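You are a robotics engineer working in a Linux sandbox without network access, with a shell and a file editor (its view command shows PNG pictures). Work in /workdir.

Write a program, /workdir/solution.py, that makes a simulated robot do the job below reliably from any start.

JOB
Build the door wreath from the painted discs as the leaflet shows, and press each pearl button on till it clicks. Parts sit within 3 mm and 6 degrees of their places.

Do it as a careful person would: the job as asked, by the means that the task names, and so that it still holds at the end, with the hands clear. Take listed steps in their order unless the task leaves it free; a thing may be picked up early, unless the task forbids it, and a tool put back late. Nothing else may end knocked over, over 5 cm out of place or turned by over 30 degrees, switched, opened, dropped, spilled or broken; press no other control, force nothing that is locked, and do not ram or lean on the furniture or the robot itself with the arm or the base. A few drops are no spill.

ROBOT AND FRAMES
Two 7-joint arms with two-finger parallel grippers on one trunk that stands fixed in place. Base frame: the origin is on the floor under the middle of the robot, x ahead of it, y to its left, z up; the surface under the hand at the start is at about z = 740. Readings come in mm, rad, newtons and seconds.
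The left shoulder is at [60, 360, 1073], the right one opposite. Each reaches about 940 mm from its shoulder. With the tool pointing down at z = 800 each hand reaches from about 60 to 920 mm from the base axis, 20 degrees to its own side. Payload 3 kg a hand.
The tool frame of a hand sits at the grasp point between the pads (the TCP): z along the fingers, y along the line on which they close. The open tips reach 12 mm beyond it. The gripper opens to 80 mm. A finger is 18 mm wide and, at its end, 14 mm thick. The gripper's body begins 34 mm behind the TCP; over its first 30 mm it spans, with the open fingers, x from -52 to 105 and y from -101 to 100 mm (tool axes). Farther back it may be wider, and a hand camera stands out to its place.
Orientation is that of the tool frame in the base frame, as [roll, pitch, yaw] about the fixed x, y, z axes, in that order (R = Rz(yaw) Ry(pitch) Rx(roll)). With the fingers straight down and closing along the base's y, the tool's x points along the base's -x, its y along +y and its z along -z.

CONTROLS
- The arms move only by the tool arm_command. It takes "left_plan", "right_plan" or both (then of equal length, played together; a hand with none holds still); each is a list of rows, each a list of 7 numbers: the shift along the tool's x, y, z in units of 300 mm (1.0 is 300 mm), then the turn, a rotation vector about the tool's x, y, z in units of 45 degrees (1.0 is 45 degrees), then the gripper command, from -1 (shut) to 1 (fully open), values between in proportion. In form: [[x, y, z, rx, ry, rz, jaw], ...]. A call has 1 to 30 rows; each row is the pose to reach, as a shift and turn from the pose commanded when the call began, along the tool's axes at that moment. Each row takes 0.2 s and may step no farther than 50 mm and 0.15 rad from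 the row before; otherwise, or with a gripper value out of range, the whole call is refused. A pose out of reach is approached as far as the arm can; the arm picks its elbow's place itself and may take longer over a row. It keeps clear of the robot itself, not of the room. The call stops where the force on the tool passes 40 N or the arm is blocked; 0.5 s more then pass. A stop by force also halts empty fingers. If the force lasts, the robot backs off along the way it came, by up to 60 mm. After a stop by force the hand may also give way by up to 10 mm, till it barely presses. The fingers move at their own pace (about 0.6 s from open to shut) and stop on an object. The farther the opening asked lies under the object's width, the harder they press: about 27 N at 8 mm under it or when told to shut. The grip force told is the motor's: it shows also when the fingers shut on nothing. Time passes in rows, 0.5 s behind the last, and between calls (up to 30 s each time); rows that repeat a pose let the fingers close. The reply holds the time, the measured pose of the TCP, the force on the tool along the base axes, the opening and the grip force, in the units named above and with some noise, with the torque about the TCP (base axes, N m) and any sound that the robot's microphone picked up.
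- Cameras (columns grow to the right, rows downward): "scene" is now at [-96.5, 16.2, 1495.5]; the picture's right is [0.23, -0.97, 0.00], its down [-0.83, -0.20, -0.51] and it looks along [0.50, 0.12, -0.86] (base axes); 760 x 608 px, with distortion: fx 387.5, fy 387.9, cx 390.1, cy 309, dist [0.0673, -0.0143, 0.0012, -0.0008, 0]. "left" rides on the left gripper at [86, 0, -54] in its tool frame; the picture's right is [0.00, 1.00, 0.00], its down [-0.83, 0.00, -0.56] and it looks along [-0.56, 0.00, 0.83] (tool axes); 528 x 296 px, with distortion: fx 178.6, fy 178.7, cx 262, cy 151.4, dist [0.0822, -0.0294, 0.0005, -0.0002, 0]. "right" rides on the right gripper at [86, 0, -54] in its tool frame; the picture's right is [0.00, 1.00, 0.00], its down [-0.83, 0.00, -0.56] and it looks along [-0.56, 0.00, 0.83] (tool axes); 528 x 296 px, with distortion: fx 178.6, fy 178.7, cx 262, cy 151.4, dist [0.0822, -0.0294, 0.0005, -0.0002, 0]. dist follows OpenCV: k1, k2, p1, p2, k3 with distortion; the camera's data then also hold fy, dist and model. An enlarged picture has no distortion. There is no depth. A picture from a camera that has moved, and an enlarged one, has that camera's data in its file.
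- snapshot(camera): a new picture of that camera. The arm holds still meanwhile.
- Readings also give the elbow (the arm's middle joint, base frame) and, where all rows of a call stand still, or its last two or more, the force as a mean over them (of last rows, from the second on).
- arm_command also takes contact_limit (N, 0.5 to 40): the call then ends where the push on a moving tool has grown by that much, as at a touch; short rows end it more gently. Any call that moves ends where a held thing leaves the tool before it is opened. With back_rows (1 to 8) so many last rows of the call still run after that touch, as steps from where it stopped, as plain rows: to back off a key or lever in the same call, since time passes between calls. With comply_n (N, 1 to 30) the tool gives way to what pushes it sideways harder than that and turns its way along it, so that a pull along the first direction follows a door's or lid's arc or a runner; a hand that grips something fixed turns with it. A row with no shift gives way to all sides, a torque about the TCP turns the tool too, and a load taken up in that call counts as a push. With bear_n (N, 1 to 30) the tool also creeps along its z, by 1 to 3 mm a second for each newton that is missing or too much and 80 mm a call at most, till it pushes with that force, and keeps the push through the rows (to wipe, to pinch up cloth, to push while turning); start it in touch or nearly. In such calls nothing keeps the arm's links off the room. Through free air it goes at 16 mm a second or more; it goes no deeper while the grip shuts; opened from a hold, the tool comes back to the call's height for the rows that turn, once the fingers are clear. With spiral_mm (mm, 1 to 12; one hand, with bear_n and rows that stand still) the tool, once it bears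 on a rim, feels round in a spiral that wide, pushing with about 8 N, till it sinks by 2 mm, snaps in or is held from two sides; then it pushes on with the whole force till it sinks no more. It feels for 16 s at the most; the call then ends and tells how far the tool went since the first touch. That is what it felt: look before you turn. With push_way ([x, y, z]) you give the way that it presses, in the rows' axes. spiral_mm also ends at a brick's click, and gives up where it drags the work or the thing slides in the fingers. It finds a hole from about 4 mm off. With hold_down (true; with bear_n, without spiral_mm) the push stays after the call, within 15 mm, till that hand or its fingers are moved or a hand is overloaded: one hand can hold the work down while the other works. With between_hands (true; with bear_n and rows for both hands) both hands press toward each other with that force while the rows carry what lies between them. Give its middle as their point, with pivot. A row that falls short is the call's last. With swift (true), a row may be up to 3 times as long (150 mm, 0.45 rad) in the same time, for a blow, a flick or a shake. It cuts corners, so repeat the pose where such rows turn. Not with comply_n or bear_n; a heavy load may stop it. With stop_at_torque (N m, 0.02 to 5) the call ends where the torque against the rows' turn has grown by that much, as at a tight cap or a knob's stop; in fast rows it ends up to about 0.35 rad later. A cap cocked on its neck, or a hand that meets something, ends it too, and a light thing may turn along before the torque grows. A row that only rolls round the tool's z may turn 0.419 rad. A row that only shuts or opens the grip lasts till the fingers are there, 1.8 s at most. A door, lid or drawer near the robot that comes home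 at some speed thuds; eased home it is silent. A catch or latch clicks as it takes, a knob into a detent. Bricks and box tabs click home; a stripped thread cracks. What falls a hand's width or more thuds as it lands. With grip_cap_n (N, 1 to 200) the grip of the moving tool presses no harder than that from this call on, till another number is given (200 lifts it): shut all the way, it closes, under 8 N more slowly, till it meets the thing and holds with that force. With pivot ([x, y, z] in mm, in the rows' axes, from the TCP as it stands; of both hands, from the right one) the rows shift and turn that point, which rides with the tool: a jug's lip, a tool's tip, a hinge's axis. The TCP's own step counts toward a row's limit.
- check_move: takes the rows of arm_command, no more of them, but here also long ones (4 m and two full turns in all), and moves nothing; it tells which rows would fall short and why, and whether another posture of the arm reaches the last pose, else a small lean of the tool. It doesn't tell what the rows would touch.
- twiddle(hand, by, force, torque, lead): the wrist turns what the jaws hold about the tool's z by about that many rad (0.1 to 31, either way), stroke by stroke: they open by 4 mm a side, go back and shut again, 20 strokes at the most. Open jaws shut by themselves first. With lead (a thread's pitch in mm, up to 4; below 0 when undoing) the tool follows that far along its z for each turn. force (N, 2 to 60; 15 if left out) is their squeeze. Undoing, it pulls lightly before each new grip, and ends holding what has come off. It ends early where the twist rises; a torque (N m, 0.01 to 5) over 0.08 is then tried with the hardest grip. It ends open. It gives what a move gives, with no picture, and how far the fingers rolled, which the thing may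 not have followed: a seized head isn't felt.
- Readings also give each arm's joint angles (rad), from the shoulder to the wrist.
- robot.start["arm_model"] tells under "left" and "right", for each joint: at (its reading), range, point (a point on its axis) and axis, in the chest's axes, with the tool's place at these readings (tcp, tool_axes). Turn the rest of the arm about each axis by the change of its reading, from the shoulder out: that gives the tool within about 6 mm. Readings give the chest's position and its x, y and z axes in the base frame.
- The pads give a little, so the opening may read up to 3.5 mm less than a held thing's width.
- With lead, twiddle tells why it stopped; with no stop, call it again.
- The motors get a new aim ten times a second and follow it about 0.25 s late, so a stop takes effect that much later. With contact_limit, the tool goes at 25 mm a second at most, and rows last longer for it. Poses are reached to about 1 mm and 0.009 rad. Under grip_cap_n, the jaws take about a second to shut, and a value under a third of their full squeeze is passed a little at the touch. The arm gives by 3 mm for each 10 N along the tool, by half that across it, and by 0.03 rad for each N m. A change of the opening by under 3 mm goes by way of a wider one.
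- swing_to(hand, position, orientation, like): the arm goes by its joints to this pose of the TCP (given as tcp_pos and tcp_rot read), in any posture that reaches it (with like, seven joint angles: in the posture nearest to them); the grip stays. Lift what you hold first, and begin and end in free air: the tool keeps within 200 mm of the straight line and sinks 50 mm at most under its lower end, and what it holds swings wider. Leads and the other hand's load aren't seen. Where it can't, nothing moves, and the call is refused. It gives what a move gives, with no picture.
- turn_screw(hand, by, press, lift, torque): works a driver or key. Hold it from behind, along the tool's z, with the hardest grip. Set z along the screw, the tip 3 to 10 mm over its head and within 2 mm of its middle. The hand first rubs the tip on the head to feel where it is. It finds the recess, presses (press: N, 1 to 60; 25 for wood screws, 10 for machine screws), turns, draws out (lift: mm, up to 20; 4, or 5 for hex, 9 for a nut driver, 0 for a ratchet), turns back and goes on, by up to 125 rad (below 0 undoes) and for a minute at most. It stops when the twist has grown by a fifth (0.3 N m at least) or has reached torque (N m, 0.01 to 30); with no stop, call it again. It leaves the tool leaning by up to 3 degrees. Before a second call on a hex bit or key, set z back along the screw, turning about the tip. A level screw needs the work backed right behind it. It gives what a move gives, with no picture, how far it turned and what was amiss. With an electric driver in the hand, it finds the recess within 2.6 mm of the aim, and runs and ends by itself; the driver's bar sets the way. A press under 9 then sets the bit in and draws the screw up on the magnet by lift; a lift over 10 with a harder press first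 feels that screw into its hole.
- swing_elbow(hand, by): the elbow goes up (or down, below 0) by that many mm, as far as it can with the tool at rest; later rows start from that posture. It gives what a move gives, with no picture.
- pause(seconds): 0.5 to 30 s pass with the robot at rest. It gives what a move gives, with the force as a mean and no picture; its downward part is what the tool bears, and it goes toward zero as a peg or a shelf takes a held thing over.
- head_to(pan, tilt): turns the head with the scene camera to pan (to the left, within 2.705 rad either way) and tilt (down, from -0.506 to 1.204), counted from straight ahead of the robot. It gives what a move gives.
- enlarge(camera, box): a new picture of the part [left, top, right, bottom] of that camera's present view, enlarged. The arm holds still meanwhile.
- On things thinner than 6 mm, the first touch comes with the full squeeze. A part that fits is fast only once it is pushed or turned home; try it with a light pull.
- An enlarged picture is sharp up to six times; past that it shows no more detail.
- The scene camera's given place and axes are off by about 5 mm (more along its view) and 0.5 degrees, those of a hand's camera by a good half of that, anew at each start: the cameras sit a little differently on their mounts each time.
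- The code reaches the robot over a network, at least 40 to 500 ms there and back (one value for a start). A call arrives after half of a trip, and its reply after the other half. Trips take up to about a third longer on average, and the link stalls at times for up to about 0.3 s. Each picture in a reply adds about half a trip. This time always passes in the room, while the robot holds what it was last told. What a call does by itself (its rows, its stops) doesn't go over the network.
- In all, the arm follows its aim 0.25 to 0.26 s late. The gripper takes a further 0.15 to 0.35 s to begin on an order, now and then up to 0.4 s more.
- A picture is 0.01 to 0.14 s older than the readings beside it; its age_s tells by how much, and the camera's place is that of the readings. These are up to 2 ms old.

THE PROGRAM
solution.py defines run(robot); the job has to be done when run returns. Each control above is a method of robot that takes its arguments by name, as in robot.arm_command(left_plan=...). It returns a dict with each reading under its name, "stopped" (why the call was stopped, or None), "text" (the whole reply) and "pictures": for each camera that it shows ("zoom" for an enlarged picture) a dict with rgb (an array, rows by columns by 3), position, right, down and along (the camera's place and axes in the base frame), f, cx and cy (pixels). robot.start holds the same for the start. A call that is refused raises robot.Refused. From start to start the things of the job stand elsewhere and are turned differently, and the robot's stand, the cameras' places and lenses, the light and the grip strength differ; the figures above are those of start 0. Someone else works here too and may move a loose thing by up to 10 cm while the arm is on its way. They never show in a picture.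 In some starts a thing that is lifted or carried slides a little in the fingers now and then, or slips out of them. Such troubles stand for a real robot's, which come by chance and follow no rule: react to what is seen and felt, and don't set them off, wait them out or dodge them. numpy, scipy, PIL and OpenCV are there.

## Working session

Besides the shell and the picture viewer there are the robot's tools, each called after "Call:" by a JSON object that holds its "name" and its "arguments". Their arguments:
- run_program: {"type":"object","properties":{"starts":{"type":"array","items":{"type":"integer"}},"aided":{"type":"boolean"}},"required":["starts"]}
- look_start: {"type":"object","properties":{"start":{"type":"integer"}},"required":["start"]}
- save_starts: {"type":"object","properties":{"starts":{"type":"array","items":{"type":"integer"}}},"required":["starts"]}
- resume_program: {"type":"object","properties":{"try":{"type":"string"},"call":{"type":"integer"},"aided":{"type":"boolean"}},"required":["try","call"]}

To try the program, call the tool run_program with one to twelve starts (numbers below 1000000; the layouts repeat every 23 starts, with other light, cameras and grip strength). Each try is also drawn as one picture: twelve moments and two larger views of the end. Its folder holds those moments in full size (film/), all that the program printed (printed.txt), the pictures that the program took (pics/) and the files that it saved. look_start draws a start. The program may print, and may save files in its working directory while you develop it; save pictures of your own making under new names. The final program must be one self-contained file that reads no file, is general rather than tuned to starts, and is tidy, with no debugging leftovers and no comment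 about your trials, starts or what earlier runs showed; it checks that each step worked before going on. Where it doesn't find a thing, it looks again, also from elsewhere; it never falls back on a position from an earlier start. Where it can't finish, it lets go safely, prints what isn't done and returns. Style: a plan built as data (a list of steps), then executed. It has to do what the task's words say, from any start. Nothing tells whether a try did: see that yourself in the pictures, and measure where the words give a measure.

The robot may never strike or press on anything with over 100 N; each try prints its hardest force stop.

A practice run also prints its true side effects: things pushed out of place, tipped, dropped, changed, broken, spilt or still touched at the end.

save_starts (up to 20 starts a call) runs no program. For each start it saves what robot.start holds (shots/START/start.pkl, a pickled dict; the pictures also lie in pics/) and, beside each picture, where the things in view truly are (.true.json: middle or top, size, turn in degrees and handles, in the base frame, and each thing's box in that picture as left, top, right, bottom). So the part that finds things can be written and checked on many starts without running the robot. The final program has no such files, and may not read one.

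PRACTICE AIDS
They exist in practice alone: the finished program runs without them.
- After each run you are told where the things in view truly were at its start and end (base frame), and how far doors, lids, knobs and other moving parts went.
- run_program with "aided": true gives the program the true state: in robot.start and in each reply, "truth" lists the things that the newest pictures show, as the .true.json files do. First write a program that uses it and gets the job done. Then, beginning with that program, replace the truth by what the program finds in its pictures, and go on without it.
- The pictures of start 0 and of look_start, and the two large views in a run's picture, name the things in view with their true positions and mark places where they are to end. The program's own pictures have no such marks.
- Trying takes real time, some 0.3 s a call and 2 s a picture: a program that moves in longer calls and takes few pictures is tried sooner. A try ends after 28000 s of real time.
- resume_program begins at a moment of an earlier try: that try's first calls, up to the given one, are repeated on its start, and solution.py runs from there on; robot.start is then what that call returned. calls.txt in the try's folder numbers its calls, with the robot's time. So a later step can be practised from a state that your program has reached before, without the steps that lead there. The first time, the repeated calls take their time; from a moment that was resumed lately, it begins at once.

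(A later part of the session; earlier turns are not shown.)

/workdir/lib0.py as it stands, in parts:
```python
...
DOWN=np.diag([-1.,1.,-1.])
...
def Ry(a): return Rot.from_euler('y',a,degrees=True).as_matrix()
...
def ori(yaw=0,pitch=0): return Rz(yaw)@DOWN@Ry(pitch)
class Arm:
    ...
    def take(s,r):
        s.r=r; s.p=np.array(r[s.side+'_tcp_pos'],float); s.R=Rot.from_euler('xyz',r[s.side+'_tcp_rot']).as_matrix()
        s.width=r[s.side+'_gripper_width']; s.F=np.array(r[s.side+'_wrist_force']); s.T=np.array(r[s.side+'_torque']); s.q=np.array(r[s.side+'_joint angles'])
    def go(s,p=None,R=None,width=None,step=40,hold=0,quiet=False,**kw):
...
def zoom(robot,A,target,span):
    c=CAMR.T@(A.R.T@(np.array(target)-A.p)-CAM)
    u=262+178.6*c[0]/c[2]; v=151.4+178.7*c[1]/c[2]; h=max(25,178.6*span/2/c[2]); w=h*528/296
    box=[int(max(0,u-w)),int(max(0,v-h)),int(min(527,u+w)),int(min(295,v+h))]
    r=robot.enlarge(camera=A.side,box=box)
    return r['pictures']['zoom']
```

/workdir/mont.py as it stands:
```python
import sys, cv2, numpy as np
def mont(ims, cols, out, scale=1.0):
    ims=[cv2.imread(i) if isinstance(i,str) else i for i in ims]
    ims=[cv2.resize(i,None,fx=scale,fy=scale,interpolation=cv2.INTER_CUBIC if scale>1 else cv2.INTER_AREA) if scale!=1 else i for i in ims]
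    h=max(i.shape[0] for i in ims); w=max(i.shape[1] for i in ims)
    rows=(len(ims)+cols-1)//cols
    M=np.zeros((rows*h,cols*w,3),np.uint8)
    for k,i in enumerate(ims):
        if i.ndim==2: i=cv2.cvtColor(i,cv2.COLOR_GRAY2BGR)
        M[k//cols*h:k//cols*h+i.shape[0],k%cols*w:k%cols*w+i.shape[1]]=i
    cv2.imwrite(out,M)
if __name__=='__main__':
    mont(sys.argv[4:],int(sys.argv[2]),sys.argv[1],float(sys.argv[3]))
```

View /workdir/v/a.png

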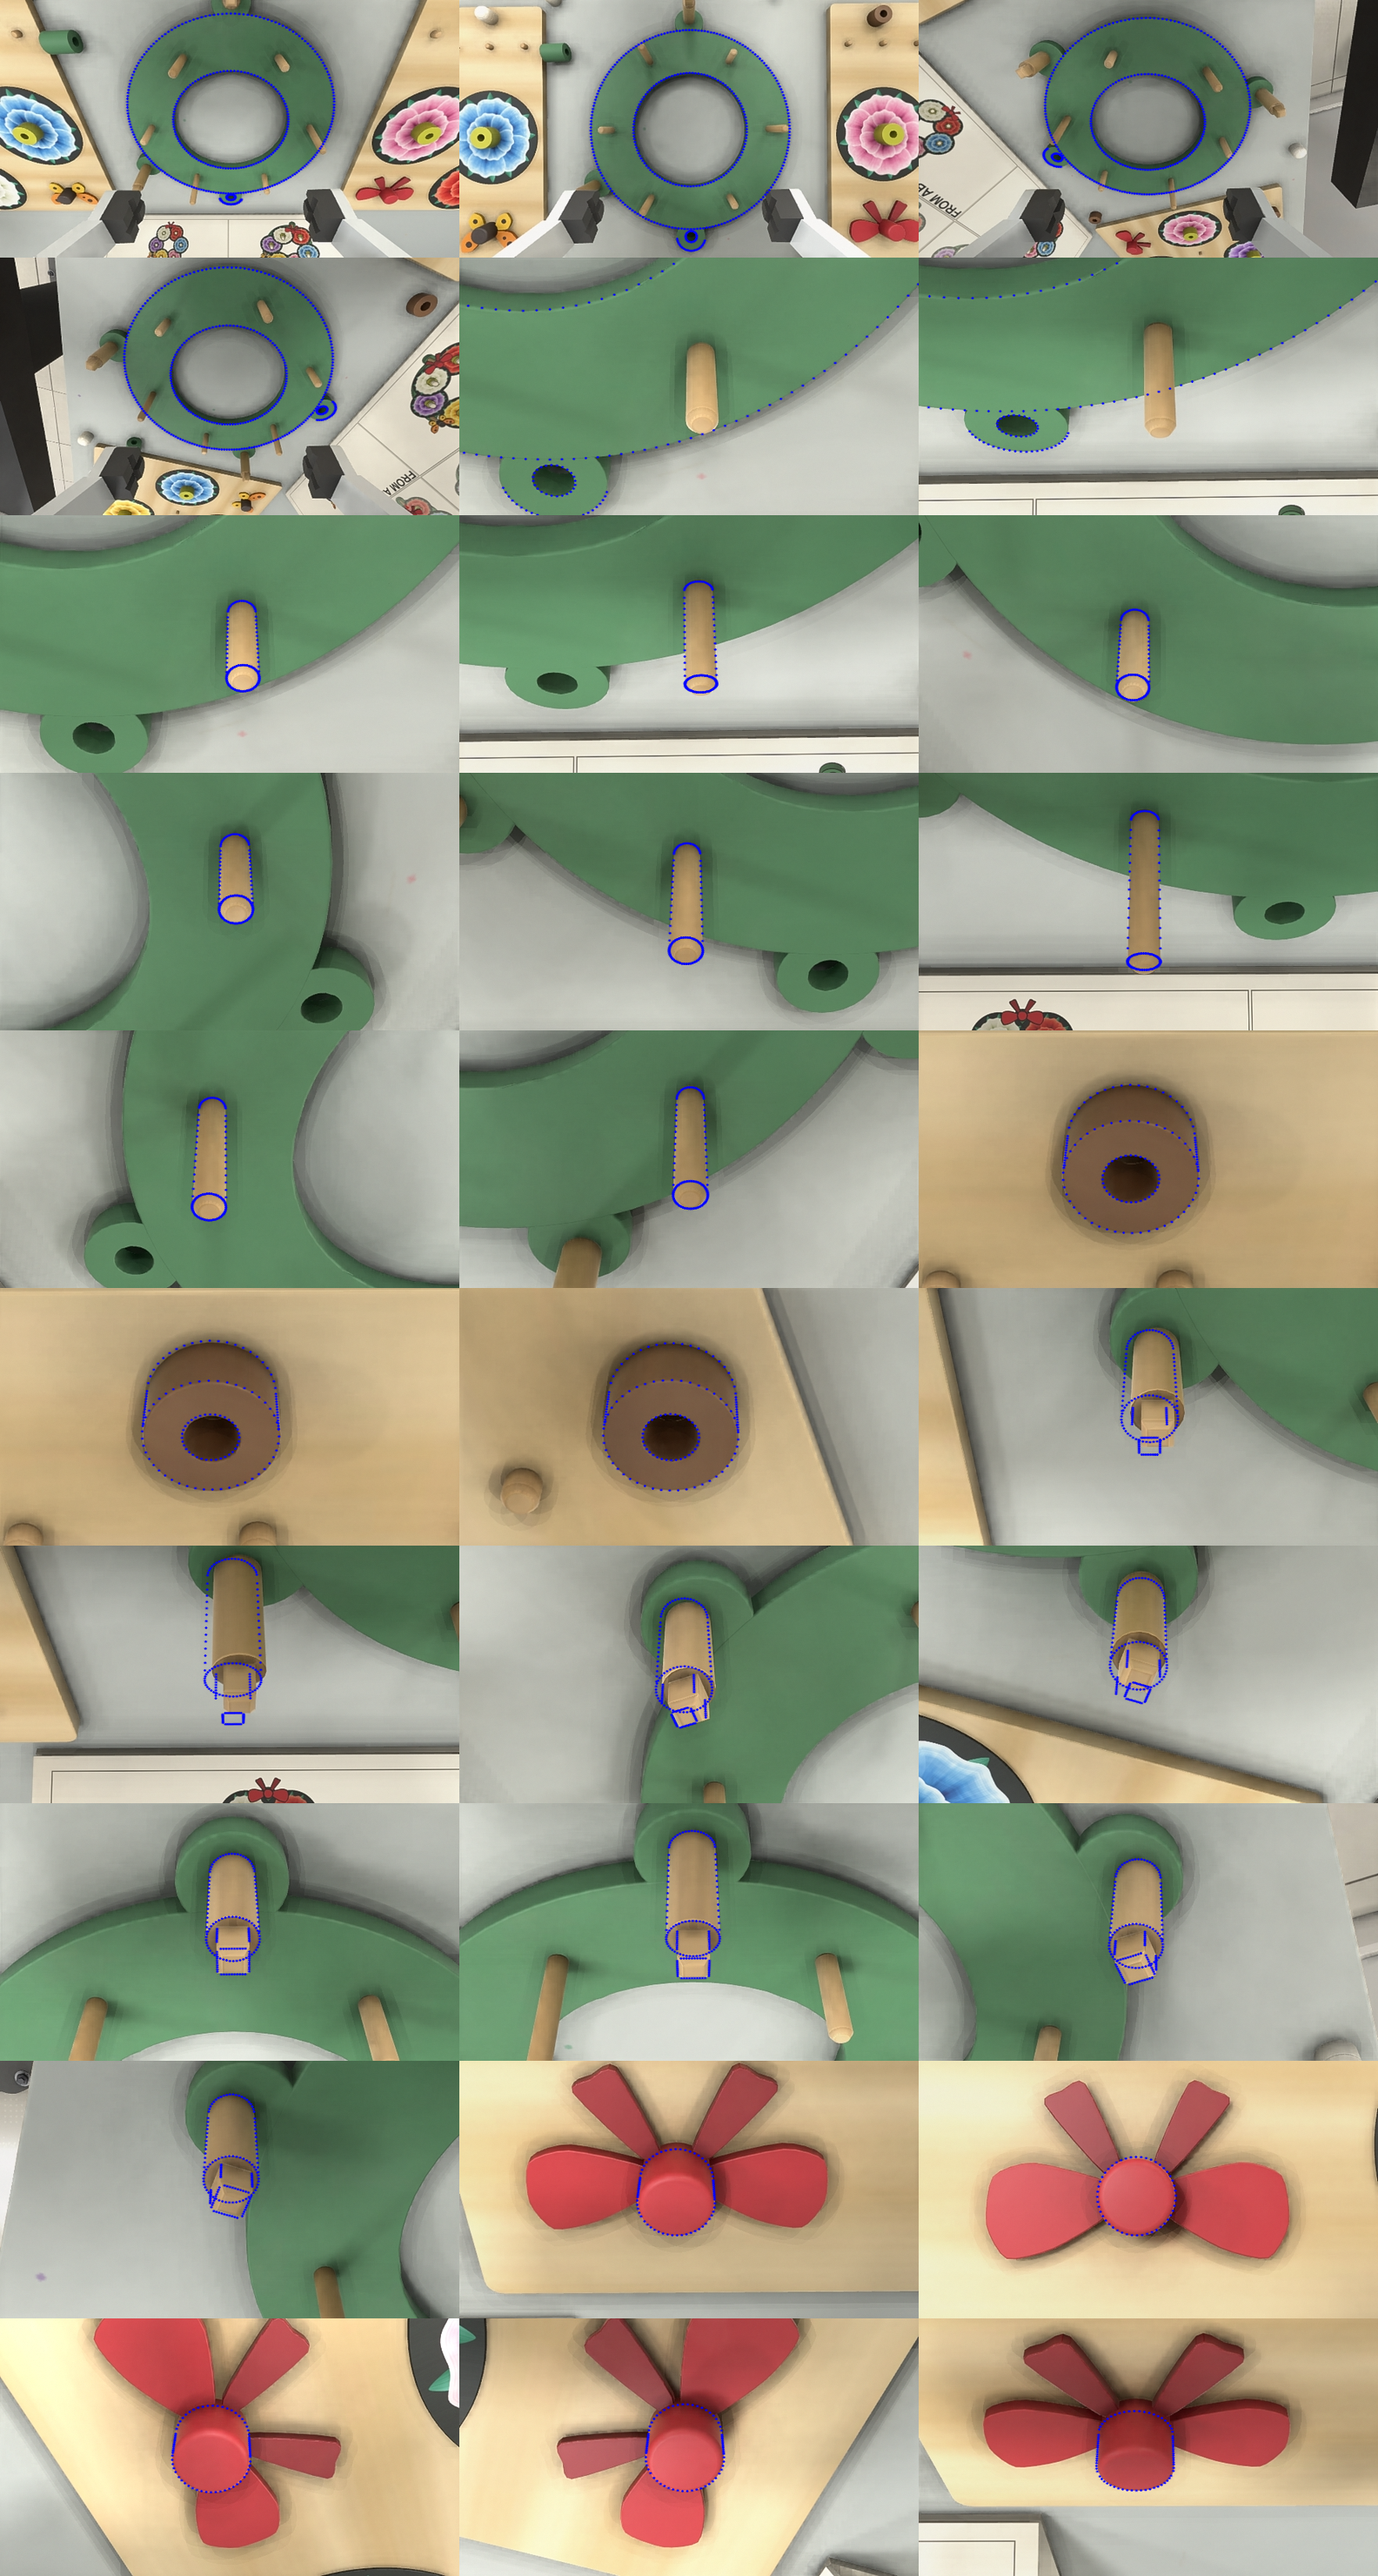

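```bash
cd /workdir; cat > exp.py <<'E'
def run(robot):
    L=Arm(robot,'left'); R=Arm(robot,'right')
    R.go([420,-120,1000],ori(-0))
    L.go([450,300,1050],ori(),width=22)
    L.go([420,100,900],ori(0))
    R.go([420,-200,900],ori(0)); R.go([420,-130,880],ori(90,-50),hold=2)
    robot.enlarge(camera='right',box=[100,0,430,200])
    robot.enlarge(camera='right',box=[200,80,330,160])
    R.go([420,-330,1000],ori(0))
    L.go([420,50,900],ori(80,-40),hold=2)
    robot.enlarge(camera='scene',box=[300,120,500,280])
    L.go([450,300,1000],ori(0))
    L.go([600,560,950],ori(0))
    def touch(p,Rm,z0):
        L.go([p[0],p[1],z0+10],quiet=True); L.go([p[0],p[1],z0],Rm,quiet=True)
        r=L.go([p[0],p[1],735],step=10,contact_limit=3,quiet=True)
        print('touch',L.p,np.degrees(Rot.from_matrix(Rm.T@L.R).as_rotvec()),L.F,L.T,r['stopped'])
        L.go([p[0],p[1],z0],quiet=True)
    for pt in (0,-15,-22,-30,-40):
        print(pt); touch([780,540],ori(0,pt),775 if pt>-25 else 810)
    L.go([700,540,900],ori(-90)); L.go([780,540,850],ori(-180))
    for pt in (15,25,35,42,50,58,66,75):
        print(pt); touch([780,540],ori(-180,pt),800)
    L.go([700,540,900],ori(-180)); L.go([780,540,850],ori(-90))
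    for ro in (-15,-25,-35):
        print('roll',ro); touch([780,540],Ry(ro)@ori(-90,0),810)
E
cat lib0.py exp.py > solution.py
```

```text
(no output)
```

Call:
{"name": "run_program", "arguments": {"starts": [0], "aided": true}}

```text
start 0: the program ran to its end; ended at 124 s after 80 calls; force stops 1, the hardest at 40 N; side effects: none; picture: runs/005_start0/film.png
truly, at the start (base frame, mm): wreath ring middle [448.0, 190.0, 772.0], turned -90.0 degrees; short spacer middle [606.0, 346.0, 746.0], turned -2.0 degrees; violet flower disc middle [353.0, 570.0, 756.0], turned -90.0 degrees; tall spacer middle [336.0, -337.0, 754.0], turned 70.0 degrees; yellow flower disc middle [353.0, -190.0, 756.0], turned -40.0 degrees; short spacer middle [309.0, 431.0, 755.0], turned -113.0 degrees; pink flower disc middle [456.0, 440.0, 756.0], turned 10.0 degrees; tall spacer middle [456.0, -193.0, 763.0], turned -90.0 degrees; blue flower disc middle [456.0, -60.0, 756.0], turned 60.0 degrees; red flower disc middle [559.0, 570.0, 756.0], turned 110.0 degrees; tall spacer middle [349.0, 25.0, 750.0], turned 2.0 degrees; white flower disc middle [559.0, -190.0, 756.0], turned 160.0 degrees; wooden bow middle [566.0, 440.0, 758.0], turned -90.0 degrees; wooden butterfly middle [577.0, -60.0, 758.0], turned -90.0 degrees; pearl button middle [573.0, 709.0, 748.0], turned -127.0 degrees; pearl button middle [304.0, -58.0, 757.0], turned 147.0 degrees
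truly, at the end (base frame, mm): wreath ring middle [448.0, 190.0, 772.0], turned -90.0 degrees; short spacer middle [606.0, 346.0, 746.0], turned -2.0 degrees; violet flower disc middle [368.0, 576.0, 756.0], turned -91.0 degrees; tall spacer middle [336.0, -337.0, 754.0], turned 70.0 degrees; yellow flower disc middle [353.0, -190.0, 756.0], turned -40.0 degrees; short spacer middle [322.0, 438.0, 755.0], turned -113.0 degrees; pink flower disc middle [470.0, 445.0, 756.0], turned 9.0 degrees; tall spacer middle [456.0, -193.0, 763.0], turned -90.0 degrees; blue flower disc middle [456.0, -60.0, 756.0], turned 60.0 degrees; short spacer middle [428.0, 729.0, 746.0], turned -48.0 degrees; red flower disc middle [576.0, 574.0, 756.0], turned 108.0 degrees; tall spacer middle [349.0, 25.0, 750.0], turned 2.0 degrees; white flower disc middle [559.0, -190.0, 756.0], turned 160.0 degrees; wooden bow middle [581.0, 444.0, 758.0], turned -91.0 degrees; wooden butterfly middle [577.0, -60.0, 758.0], turned -90.0 degrees; pearl button middle [573.0, 709.0, 748.0], turned -127.0 degrees
ped in row 6 (left hand): the force on the tool changed by as much as was asked; the commanded pose now lies on the row's line, as far along as the tool got
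35
touch [779.8 539.2 755. ] [-0.21 -0.11 -0.  ] [-0.3  0.1  0. ] [-0.02  0.01  0.01] stopped in row 6 (left hand): the force on the tool changed by as much as was asked; the commanded pose now lies on the row's line, as far along as the tool got
42
touch [780.4 539.7 755.2] [0.15 0.11 0.25] [-0.5  0.3  1. ] [0.   0.04 0.  ] stopped in row 6 (left hand): the force on the tool passed its limit at 40 N (the readings are from after the stop); the commanded pose is now the measured one
50
touch [783.5 538.4 770.6] [0.12 0.48 0.07] [ 0.5 -0.1  0.3] [ 0.   -0.04 -0.04] stopped in row 5 (left hand): the arm was blocked (forearm on something outside); the commanded pose is now the measured one
58
touch [778.7 541.5 809.2] [ 0.07  0.33 -0.06] [ 0.1  0.1 -0.4] [0.   0.01 0.01] stopped in row 2 (left hand): the arm was blocked (forearm on something outside); the commanded pose is now the measured one
66
touch [784.5 538.6 809.2] [ 0.12 -3.37 -0.37] [0.4 0.1 0.2] [-0.01 -0.02  0.01] stopped in row 2 (left hand): the arm was blocked (forearm on something outside); the commanded pose is now the measured one
75
touch [781.9 543.1 810.1] [  0.63 -11.06  -0.19] [0.2 0.8 0.1] [ 0.04 -0.02 -0.02] stopped in row 2 (left hand): the arm was blocked (forearm on something outside); the commanded pose is now the measured one
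go left [700. 540. 900.] got [699.2 541.1 897.3] rot err [-0.38 -0.29  0.17] F [ 0.2  0.2 -1.1] w 21.9 stop None clock 103.4 real 2.4 []
go left [780. 540. 850.] got [781.1 540.  850.7] rot err [ 0.21  0.11 -0.47] F [-0.8 -0.5  0.1] w 21.9 stop None clock 106.5 real 1.4 []
roll -15
touch [779.8 540.4 758.5] [0.01 0.14 0.14] [0.  1.2 0.5] [-0.02 -0.01  0.01] stopped in row 7 (left hand): the force on the tool changed by as much as was asked; the commanded pose now lies on the row's line, as far along as the tool got
roll -25
touch [780.1 540.6 761.9] [-0.13 -0.15 -0.08] [-0.3 -0.4  0.1] [0.01 0.   0.  ] stopped in row 6 (left hand): the force on the tool changed by as much as was asked; the commanded pose now lies on the row's line, as far along as the tool got
roll -35
touch [779.8 540.5 764.7] [ 0.19 -0.03  0.04] [0.1 0.  0.3] [ 0.03 -0.03 -0.02] stopped in row 6 (left hand): the force on the tool changed by as much as was asked; the commanded pose now lies on the row's line, as far along as the tool got
```

```bash
cd /workdir; d=$(ls -d runs/* | tail -1); echo $d; cut -c1-170 $d/printed.txt; ls $d/pics; python3 mont.py v/a.png 2 1.3 $d/pics/*zoom.png
```

```text
runs/005_start0
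go right [ 420. -120. 1000.] got [ 419.8 -120.8 1000.9] rot err [ 0.09 -0.11  0.09] F [ 0.5 -0.6  0.8] w 79.9 stop None clock 1.8 real 0.7 []
go left [ 450.  300. 1050.] got [ 449.6  300.9 1049.4] rot err [ 0.15 -0.4   0.02] F [ 1.2 -0.2 -0.1] w 21.9 stop None clock 3.8 real 0.8 []
go left [420. 100. 900.] got [420.1  99.4 900.3] rot err [0.02 0.29 0.09] F [-0.3 -0.1  0.3] w 21.9 stop None clock 6.0 real 0.8 []
go right [ 420. -200.  900.] got [ 419.8 -199.2  898.6] rot err [-0.09 -0.    0.02] F [0.  0.2 0.6] w 79.9 stop None clock 7.4 real 1.1 []
go right [ 420. -130.  880.] got [ 420.3 -130.   880.7] rot err [-0.17 -0.02 -0.07] F [ 0.4  0.8 -0.1] w 79.9 stop None clock 11.0 real 1.4 []
go right [ 420. -330. 1000.] got [ 419.8 -330.3  999.5] rot err [-0.03  0.   -0.03] F [-0.1  0.4 -0.8] w 79.9 stop None clock 14.8 real 1.4 []
go left [420.  50. 900.] got [419.9  50.3 900. ] rot err [-0.07 -0.11  0.16] F [ 0.3  0.5 -0.6] w 21.9 stop None clock 20.6 real 2.3 []
go left [ 450.  300. 1000.] got [ 449.   299.7 1000.6] rot err [ 0.32 -0.23  0.09] F [-0.5 -1.1 -0.2] w 21.9 stop None clock 23.6 real 1.3 []
go left [600. 560. 950.] got [598.7 562.3 950.9] rot err [-0.21  0.23  0.03] F [ 0.2 -0.9  0.4] w 21.9 stop None clock 25.9 real 1.0 []
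0
touch [779.6 539.9 752.4] [-0.21  0.23 -0.09] [ 0.2  0.  -0.3] [-0.01 -0.04 -0.02] stopped in row 4 (left hand): the force on the tool changed by as much as was asked; th
-15
touch [779.9 540.4 754.1] [-0.06  0.1  -0.09] [0.4 0.2 0.5] [-0.01  0.02  0.01] stopped in row 3 (left hand): the force on the tool changed by as much as was asked; the c
-22
touch [779.8 540.  754.7] [ 0.06 -0.4  -0.08] [0.1 0.4 1. ] [-0.02  0.   -0.03] stopped in row 4 (left hand): the force on the tool changed by as much as was asked; the c
-30
touch [780.6 540.  755. ] [0.19 0.38 0.18] [ 0.2 -0.8  0.2] [ 0.01 -0.02 -0.02] stopped in row 7 (left hand): the force on the tool changed by as much as was asked; the c
-40
touch [779.  540.7 763. ] [0.02 0.52 0.07] [-0.7 -0.7  0.4] [-0.02  0.01  0.01] stopped in row 6 (left hand): the force on the tool changed by as much as was asked; the c
go left [700. 540. 900.] got [699.4 539.5 899.2] rot err [-0.32  0.23 -0.01] F [0.6 0.1 0. ] w 21.9 stop None clock 57.3 real 2.0 []
go left [780. 540. 850.] got [779.9 540.6 850. ] rot err [-0.21 -0.11  0.11] F [ 0.3  1.2 -1.1] w 21.9 stop None clock 60.3 real 1.8 []
15
touch [779.3 539.4 754.2] [-0.01  0.01  0.39] [-0.2  0.4 -0.1] [ 0.03 -0.02 -0.02] stopped in row 6 (left hand): the force on the tool changed by as much as was asked; th
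25
touch [779.5 540.2 754.9] [ 0.14 -0.08 -0.26] [0.  0.4 0.6] [0.01 0.02 0.  ] stopped in row 6 (left hand): the force on the tool changed by as much as was asked; the comm
35
touch [779.8 539.2 755. ] [-0.21 -0.11 -0.  ] [-0.3  0.1  0. ] [-0.02  0.01  0.01] stopped in row 6 (left hand): the force on the tool changed by as much as was asked; th
42
touch [780.4 539.7 755.2] [0.15 0.11 0.25] [-0.5  0.3  1. ] [0.   0.04 0.  ] stopped in row 6 (left hand): the force on the tool passed its limit at 40 N (the readings ar
50
touch [783.5 538.4 770.6] [0.12 0.48 0.07] [ 0.5 -0.1  0.3] [ 0.   -0.04 -0.04] stopped in row 5 (left hand): the arm was blocked (forearm on something outside); the comm
58
touch [778.7 541.5 809.2] [ 0.07  0.33 -0.06] [ 0.1  0.1 -0.4] [0.   0.01 0.01] stopped in row 2 (left hand): the arm was blocked (forearm on something outside); the comm
66
touch [784.5 538.6 809.2] [ 0.12 -3.37 -0.37] [0.4 0.1 0.2] [-0.01 -0.02  0.01] stopped in row 2 (left hand): the arm was blocked (forearm on something outside); the comm
75
touch [781.9 543.1 810.1] [  0.63 -11.06  -0.19] [0.2 0.8 0.1] [ 0.04 -0.02 -0.02] stopped in row 2 (left hand): the arm was blocked (forearm on something outside); the c
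go left [700. 540. 900.] got [699.2 541.1 897.3] rot err [-0.38 -0.29  0.17] F [ 0.2  0.2 -1.1] w 21.9 stop None clock 103.4 real 2.4 []
go left [780. 540. 850.] got [781.1 540.  850.7] rot err [ 0.21  0.11 -0.47] F [-0.8 -0.5  0.1] w 21.9 stop None clock 106.5 real 1.4 []
roll -15
touch [779.8 540.4 758.5] [0.01 0.14 0.14] [0.  1.2 0.5] [-0.02 -0.01  0.01] stopped in row 7 (left hand): the force on the tool changed by as much as was asked; the comm
roll -25
touch [780.1 540.6 761.9] [-0.13 -0.15 -0.08] [-0.3 -0.4  0.1] [0.01 0.   0.  ] stopped in row 6 (left hand): the force on the tool changed by as much as was asked; the c
roll -35
touch [779.8 540.5 764.7] [ 0.19 -0.03  0.04] [0.1 0.  0.3] [ 0.03 -0.03 -0.02] stopped in row 6 (left hand): the force on the tool changed by as much as was asked; the c
000_left.json
000_left.png
000_right.json
000_right.png
000_scene.json
000_scene.png
007_zoom.json
007_zoom.png
009_zoom.json
009_zoom.png
013_zoom.json
013_zoom.png
```

View /workdir/v/a.png

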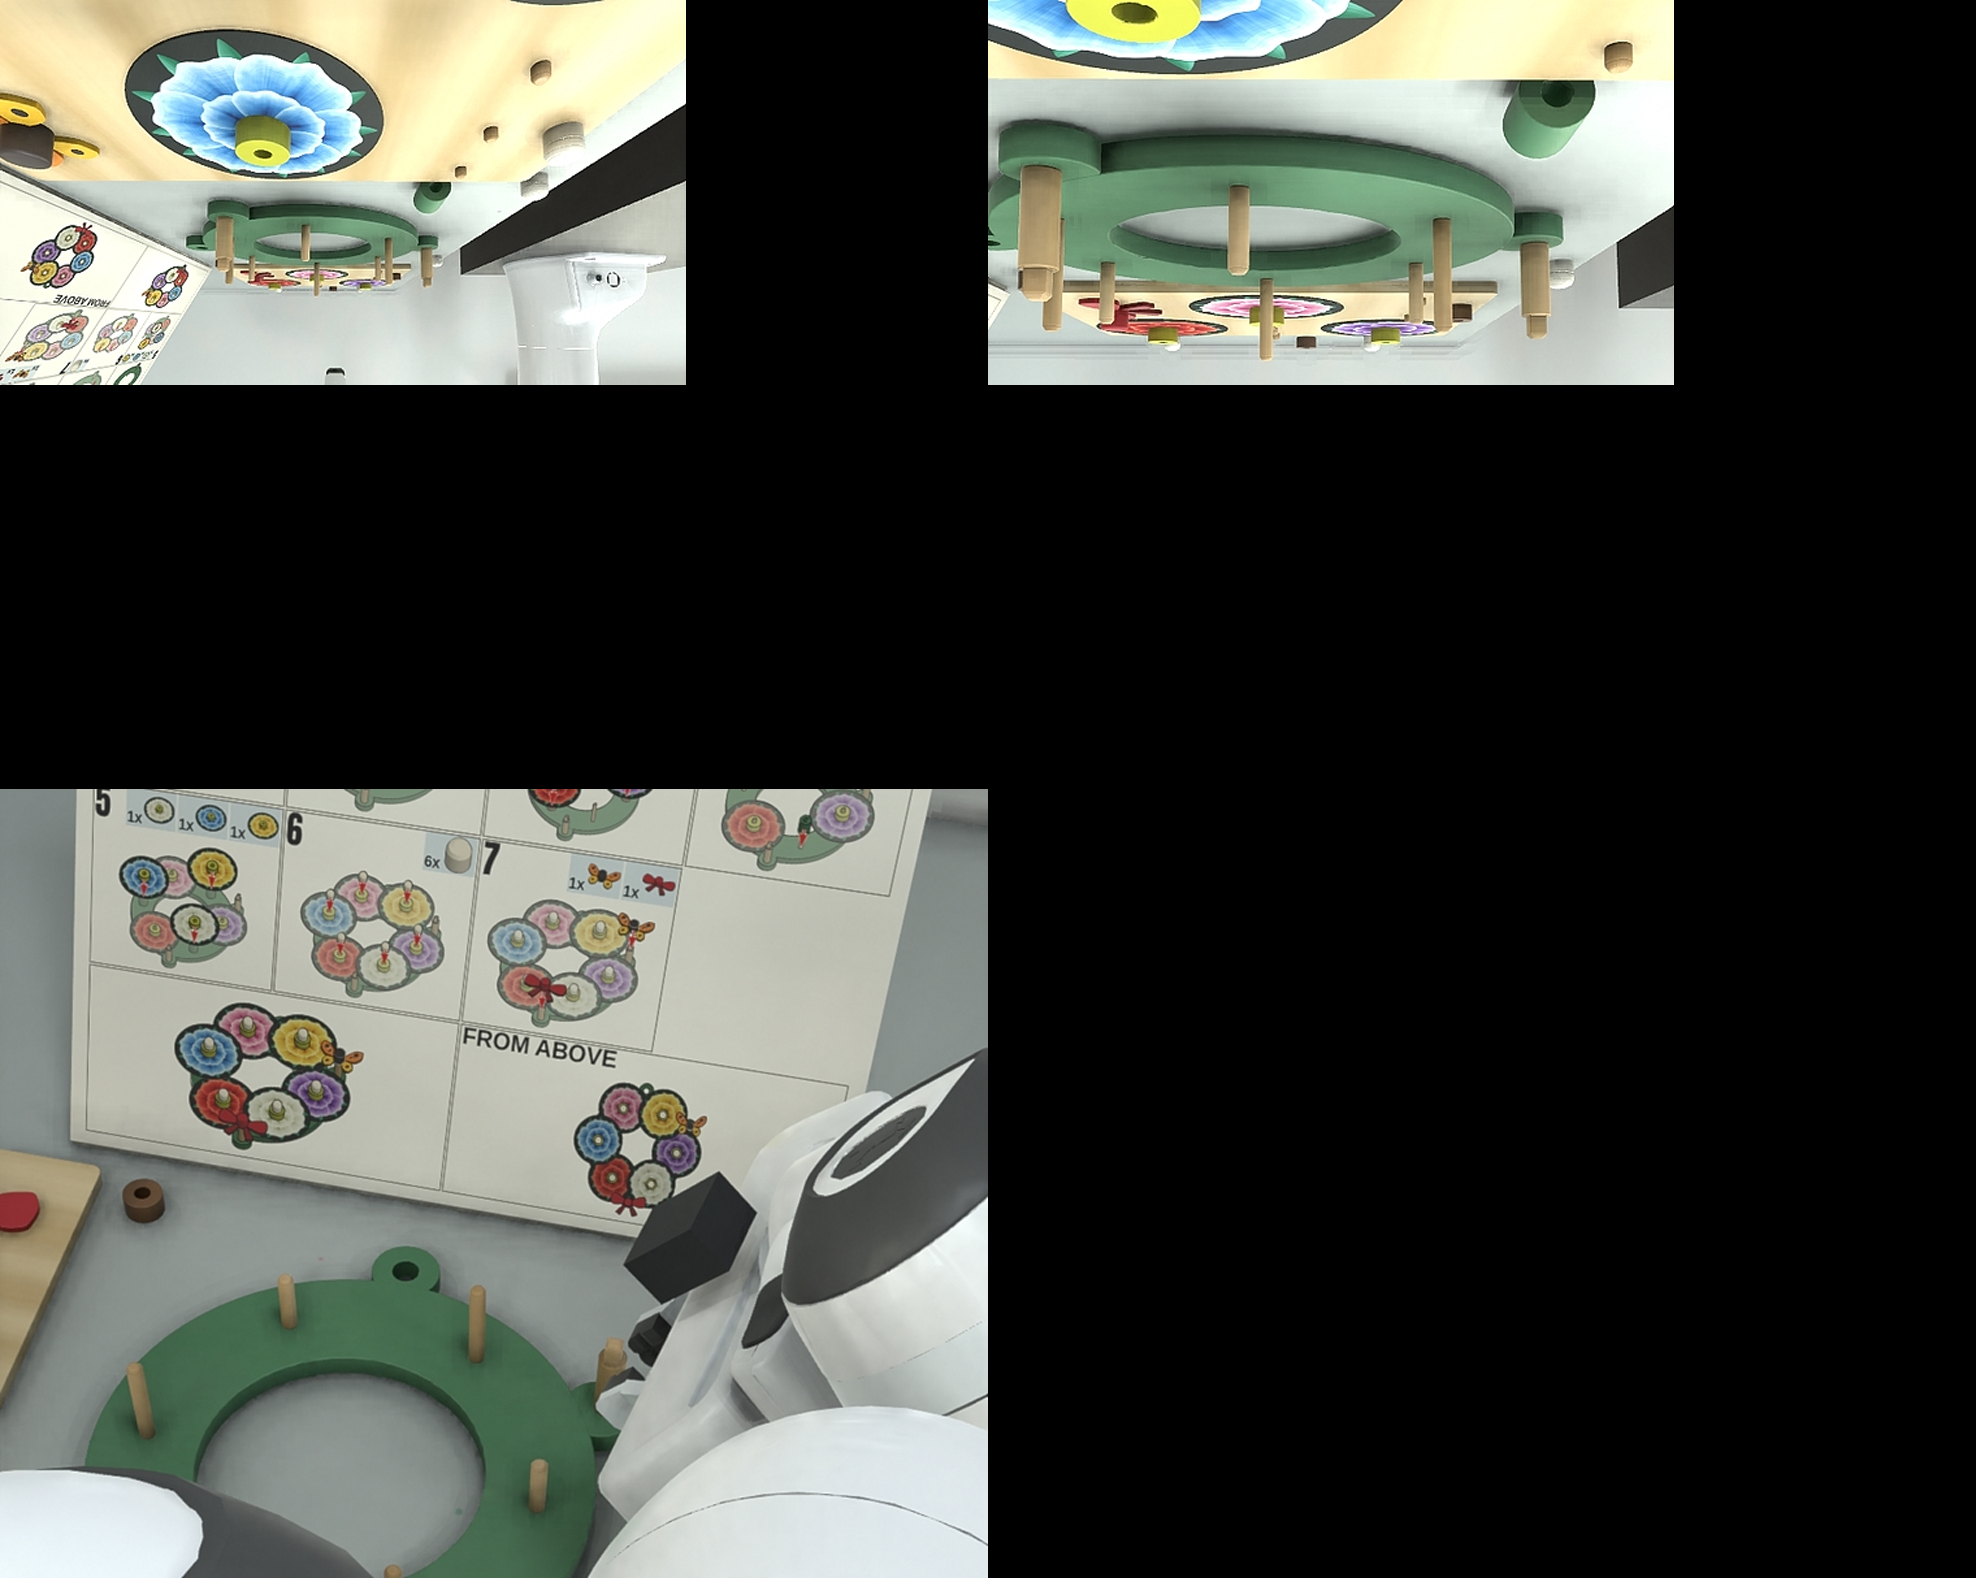

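```bash
cd /workdir; cat > exp.py <<'E'
def run(robot):
    L=Arm(robot,'left'); R=Arm(robot,'right')
    L.go([400,300,900],ori(),width=40)
    def raw(rows,**k):
        p0=L.p; r=robot.arm_command(left_plan=rows,**k); L.take(r); print('raw',np.array(rows[-1][:3])*300,k,'moved',L.R.T@(L.p-p0),L.p,np.degrees(Rot.from_matrix(DOWN.T@L.R).as_rotvec()))
    for i in range(4): raw([[0,0,0,0,0,0,0]])
    for i in range(4): raw([[0.3/300,0,0,0,0,0,0]])
    for i in range(4): raw([[0,0,2/300,0,0,0,0]])
    for i in range(3): raw([[0,0,k*2/300,0,0,0,0] for k in range(1,6)],contact_limit=4)
    for i in range(3): raw([[0,0,-k*2/300,0,0,0,0] for k in range(1,6)])
    for i in range(3): raw([[0,0,0,0,0,0,0]]*3)
    post=np.array([310.25,193.7,801.6])
    out=[]
    def hand(name):
        z=zoom(robot,L,L.p+L.R@[0,0,6],45); out.append((name,z,L.p,L.R))
    def pick(p,yaw=0,w=36):
        L.go([L.p[0],L.p[1],860],quiet=True); L.go([p[0],p[1],860],ori(yaw),width=w,quiet=True); L.go([p[0],p[1],p[2]+25],ori(yaw),quiet=True)
        L.go(p,ori(yaw),step=5,contact_limit=4); r=L.go(width=0); print('grip',r['left_gripper_force']); hand('gripped')
        L.go([p[0],p[1],860]); hand('lifted')
    def put(xy,z0,z1,yaw=0,lim=4,rel=30):
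        L.go([xy[0],xy[1],860],ori(yaw),quiet=True); L.go([xy[0],xy[1],z0],ori(yaw)); hand('hover')
        r=L.go([xy[0],xy[1],z1],ori(yaw),step=3,contact_limit=lim); print([l for l in r['text'].split('\n') if not l.startswith(('right','chest','head'))]); hand('down')
        return r
    peg=(448.25+98*np.cos(np.radians(30)),193.7+49)
    pick([309.24,430.5,749.2+12+3],yaw=0)
    put(peg,787.5+15+3,754+15-2,yaw=-60); L.go(width=34); hand('released'); L.go([*peg,830]); out.append(('look',zoom(robot,L,[*peg,770],50),L.p,L.R))
    pick([456.25,439.6,749.2+12+3],w=42)
    out.append(('disc',robot.enlarge(camera='left',box=[0,0,527,295])['pictures']['zoom'],L.p,L.R))
    put(peg,787.5+15+3,766+15-2); L.go(width=40); hand('released'); L.go([*peg,840]); out.append(('look',zoom(robot,L,[*peg,780],50),L.p,L.R))
    pick([304,-58,749.2+12+2],w=32)
    put(peg,787.5+14+3,780+14-2,lim=4)
    for lim in (6,10,14,18):
        r=L.go([*peg,780+14-8],ori(),step=1,contact_limit=lim); print([l for l in r['text'].split('\n') if not l.startswith(('right','chest','head'))],[k for k in r if 'left' not in k and 'right' not in k]); hand('press')
    L.go(width=30); hand('released'); L.go([*peg,850]); out.append(('look',zoom(robot,L,[*peg,785],50),L.p,L.R))
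    L.go([360,193,880],width=22)
    for x,y in [(86,0),(70,0),(100,0),(50,0),(86,22),(28,60),(-28,60),(-38,60),(-38,0),(-47,0),(0,95)]:
        p=post-DOWN@[x,y,0]
        L.go([p[0],p[1],790+0],quiet=True) if False else None
        L.go([L.p[0],L.p[1],830],quiet=True); L.go([p[0],p[1],830],ori(),quiet=True); L.go([p[0],p[1],775],ori(),quiet=True)
        r=L.go([p[0],p[1],753],ori(),step=3,contact_limit=2,quiet=True); print('under',x,y,L.p[2]-post[2],L.T,(r['stopped'] or '')[:70])
    L.go([L.p[0],L.p[1],900])
    pickle.dump(out,open('views.pkl','wb'))
E
cat lib0.py exp.py > solution.py
```

```text
(no output)
```

Call:
{"name": "run_program", "arguments": {"starts": [0], "aided": true}}

```text
start 0: the program ran to its end; ended at 150 s after 128 calls; force stops 0; side effects: none; picture: runs/006_start0/film.png
truly, at the start (base frame, mm): wreath ring middle [448.0, 190.0, 772.0], turned -90.0 degrees; short spacer middle [606.0, 346.0, 746.0], turned -2.0 degrees; violet flower disc middle [353.0, 570.0, 756.0], turned -90.0 degrees; tall spacer middle [336.0, -337.0, 754.0], turned 70.0 degrees; yellow flower disc middle [353.0, -190.0, 756.0], turned -40.0 degrees; short spacer middle [309.0, 431.0, 755.0], turned -113.0 degrees; pink flower disc middle [456.0, 440.0, 756.0], turned 10.0 degrees; tall spacer middle [456.0, -193.0, 763.0], turned -90.0 degrees; blue flower disc middle [456.0, -60.0, 756.0], turned 60.0 degrees; red flower disc middle [559.0, 570.0, 756.0], turned 110.0 degrees; tall spacer middle [349.0, 25.0, 750.0], turned 2.0 degrees; white flower disc middle [559.0, -190.0, 756.0], turned 160.0 degrees; wooden bow middle [566.0, 440.0, 758.0], turned -90.0 degrees; wooden butterfly middle [577.0, -60.0, 758.0], turned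 -90.0 degrees; pearl button middle [573.0, 709.0, 748.0], turned -127.0 degrees; pearl button middle [304.0, -58.0, 757.0], turned 147.0 degrees
truly, at the end (base frame, mm): wreath ring middle [449.0, 191.0, 772.0], turned -90.0 degrees; short spacer middle [606.0, 346.0, 746.0], turned -2.0 degrees; violet flower disc middle [353.0, 570.0, 756.0], turned -90.0 degrees; tall spacer middle [336.0, -337.0, 754.0], turned 70.0 degrees; yellow flower disc middle [353.0, -190.0, 756.0], turned -40.0 degrees; pink flower disc middle [533.0, 245.0, 773.0], turned 10.0 degrees; tall spacer middle [456.0, -193.0, 763.0], turned -90.0 degrees; blue flower disc middle [456.0, -60.0, 756.0], turned 60.0 degrees; short spacer middle [428.0, 729.0, 746.0], turned -48.0 degrees; red flower disc middle [559.0, 570.0, 756.0], turned 110.0 degrees; white flower disc middle [559.0, -190.0, 756.0], turned 160.0 degrees; wooden bow middle [566.0, 440.0, 758.0], turned -90.0 degrees; wooden butterfly middle [577.0, -60.0, 758.0], turned -90.0 degrees; pearl button middle [573.0, 709.0, 748.0], turned -127.0 degrees; pearl button middle [533.0, 245.0, 789.0], turned 148.0 degrees; pearl button middle [356.0, 713.0, 748.0], turned -136.0 degrees
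rot err [ 0.21 -0.23  0.02] F [-0.5  0.2  1. ] w 16.7 stop stopped in row 8 (left hand): the force on the tool changed by as much as was asked; the commanded pose now lies on the row's line, as far along as the tool got clock 88.5 real 7.6 []
['clock: 88.5', 'left_tcp_pos: [532.7, 242.7, 794.6]', 'left_tcp_rot: [-3.138, 0.004, -3.142]', 'left_wrist_force: [-0.5, 0.2, 1.0]', 'left_torque: [0.04, -0.05, -0.07]', 'left_gripper_width: 16.7', 'left_gripper_force: 26.9', 'left_joint angles: [-1.566, -1.141, 1.892, 2.302, 1.442, 1.056, -0.623]', 'left_elbow: [137.4, 60.8, 1183.7]', "left joints allow a turn about the tool's z of: [3.665, -2.618]", "stopped in row 8 (left hand): the force on the tool changed by as much as was asked; the commanded pose now lies on the row's line, as far along as the tool got"] ['stopped', 'text', 'clock', 'chest position', 'chest axes', 'head pan, tilt', 'truth', 'pictures']
go left [532.7 242.7 794.6] got [532.7 242.8 794.6] rot err [0. 0. 0.] F [ 0.8 -0.7  0.5] w 29.6 stop None clock 89.9 real 2.3 []
go left [533.12 242.7  850.  ] got [532.6 242.1 850.4] rot err [0. 0. 0.] F [ 0.5 -0.2  0. ] w 29.6 stop None clock 91.2 real 0.7 []
go left [360. 193. 880.] got [359.4 194.7 880. ] rot err [-0.   -0.17 -0.11] F [-0.7 -0.8 -0.3] w 21.5 stop None clock 93.0 real 1.3 []
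under 86 0 -47.60000000000002 [0.   0.01 0.03] 
under 70 0 -32.60000000000002 [-0.01  0.   -0.02] stopped in row 4 (left hand): the force on the tool changed by as much
under 100 0 -47.80000000000007 [-0.02  0.01  0.03] 
under 50 0 -32.700000000000045 [-0.02 -0.04  0.03] stopped in row 5 (left hand): the force on the tool changed by as much
under 86 22 -35.39999999999998 [-0.01  0.02  0.02] stopped in row 5 (left hand): the force on the tool changed by as much
under 28 60 -35.39999999999998 [0.   0.02 0.  ] stopped in row 5 (left hand): the force on the tool changed by as much
under -28 60 -48.200000000000045 [ 0.01 -0.01  0.02] 
under -38 60 -48.200000000000045 [-0.07  0.01 -0.01] 
under -38 0 -45.89999999999998 [-0.01 -0.01  0.01] stopped in row 8 (left hand): the force on the tool changed by as much
under -47 0 -45.60000000000002 [-0.03 -0.03 -0.02] stopped in row 8 (left hand): the force on the tool changed by as much
under 0 95 -35.30000000000007 [ 0.01 -0.01 -0.02] stopped in row 5 (left hand): the force on the tool changed by as much
go left [310.5  97.6 900. ] got [309.4  97.9 899.5] rot err [0. 0. 0.] F [-0.5  0.1  0.6] w 21.5 stop None clock 149.9 real 2.2 []
```

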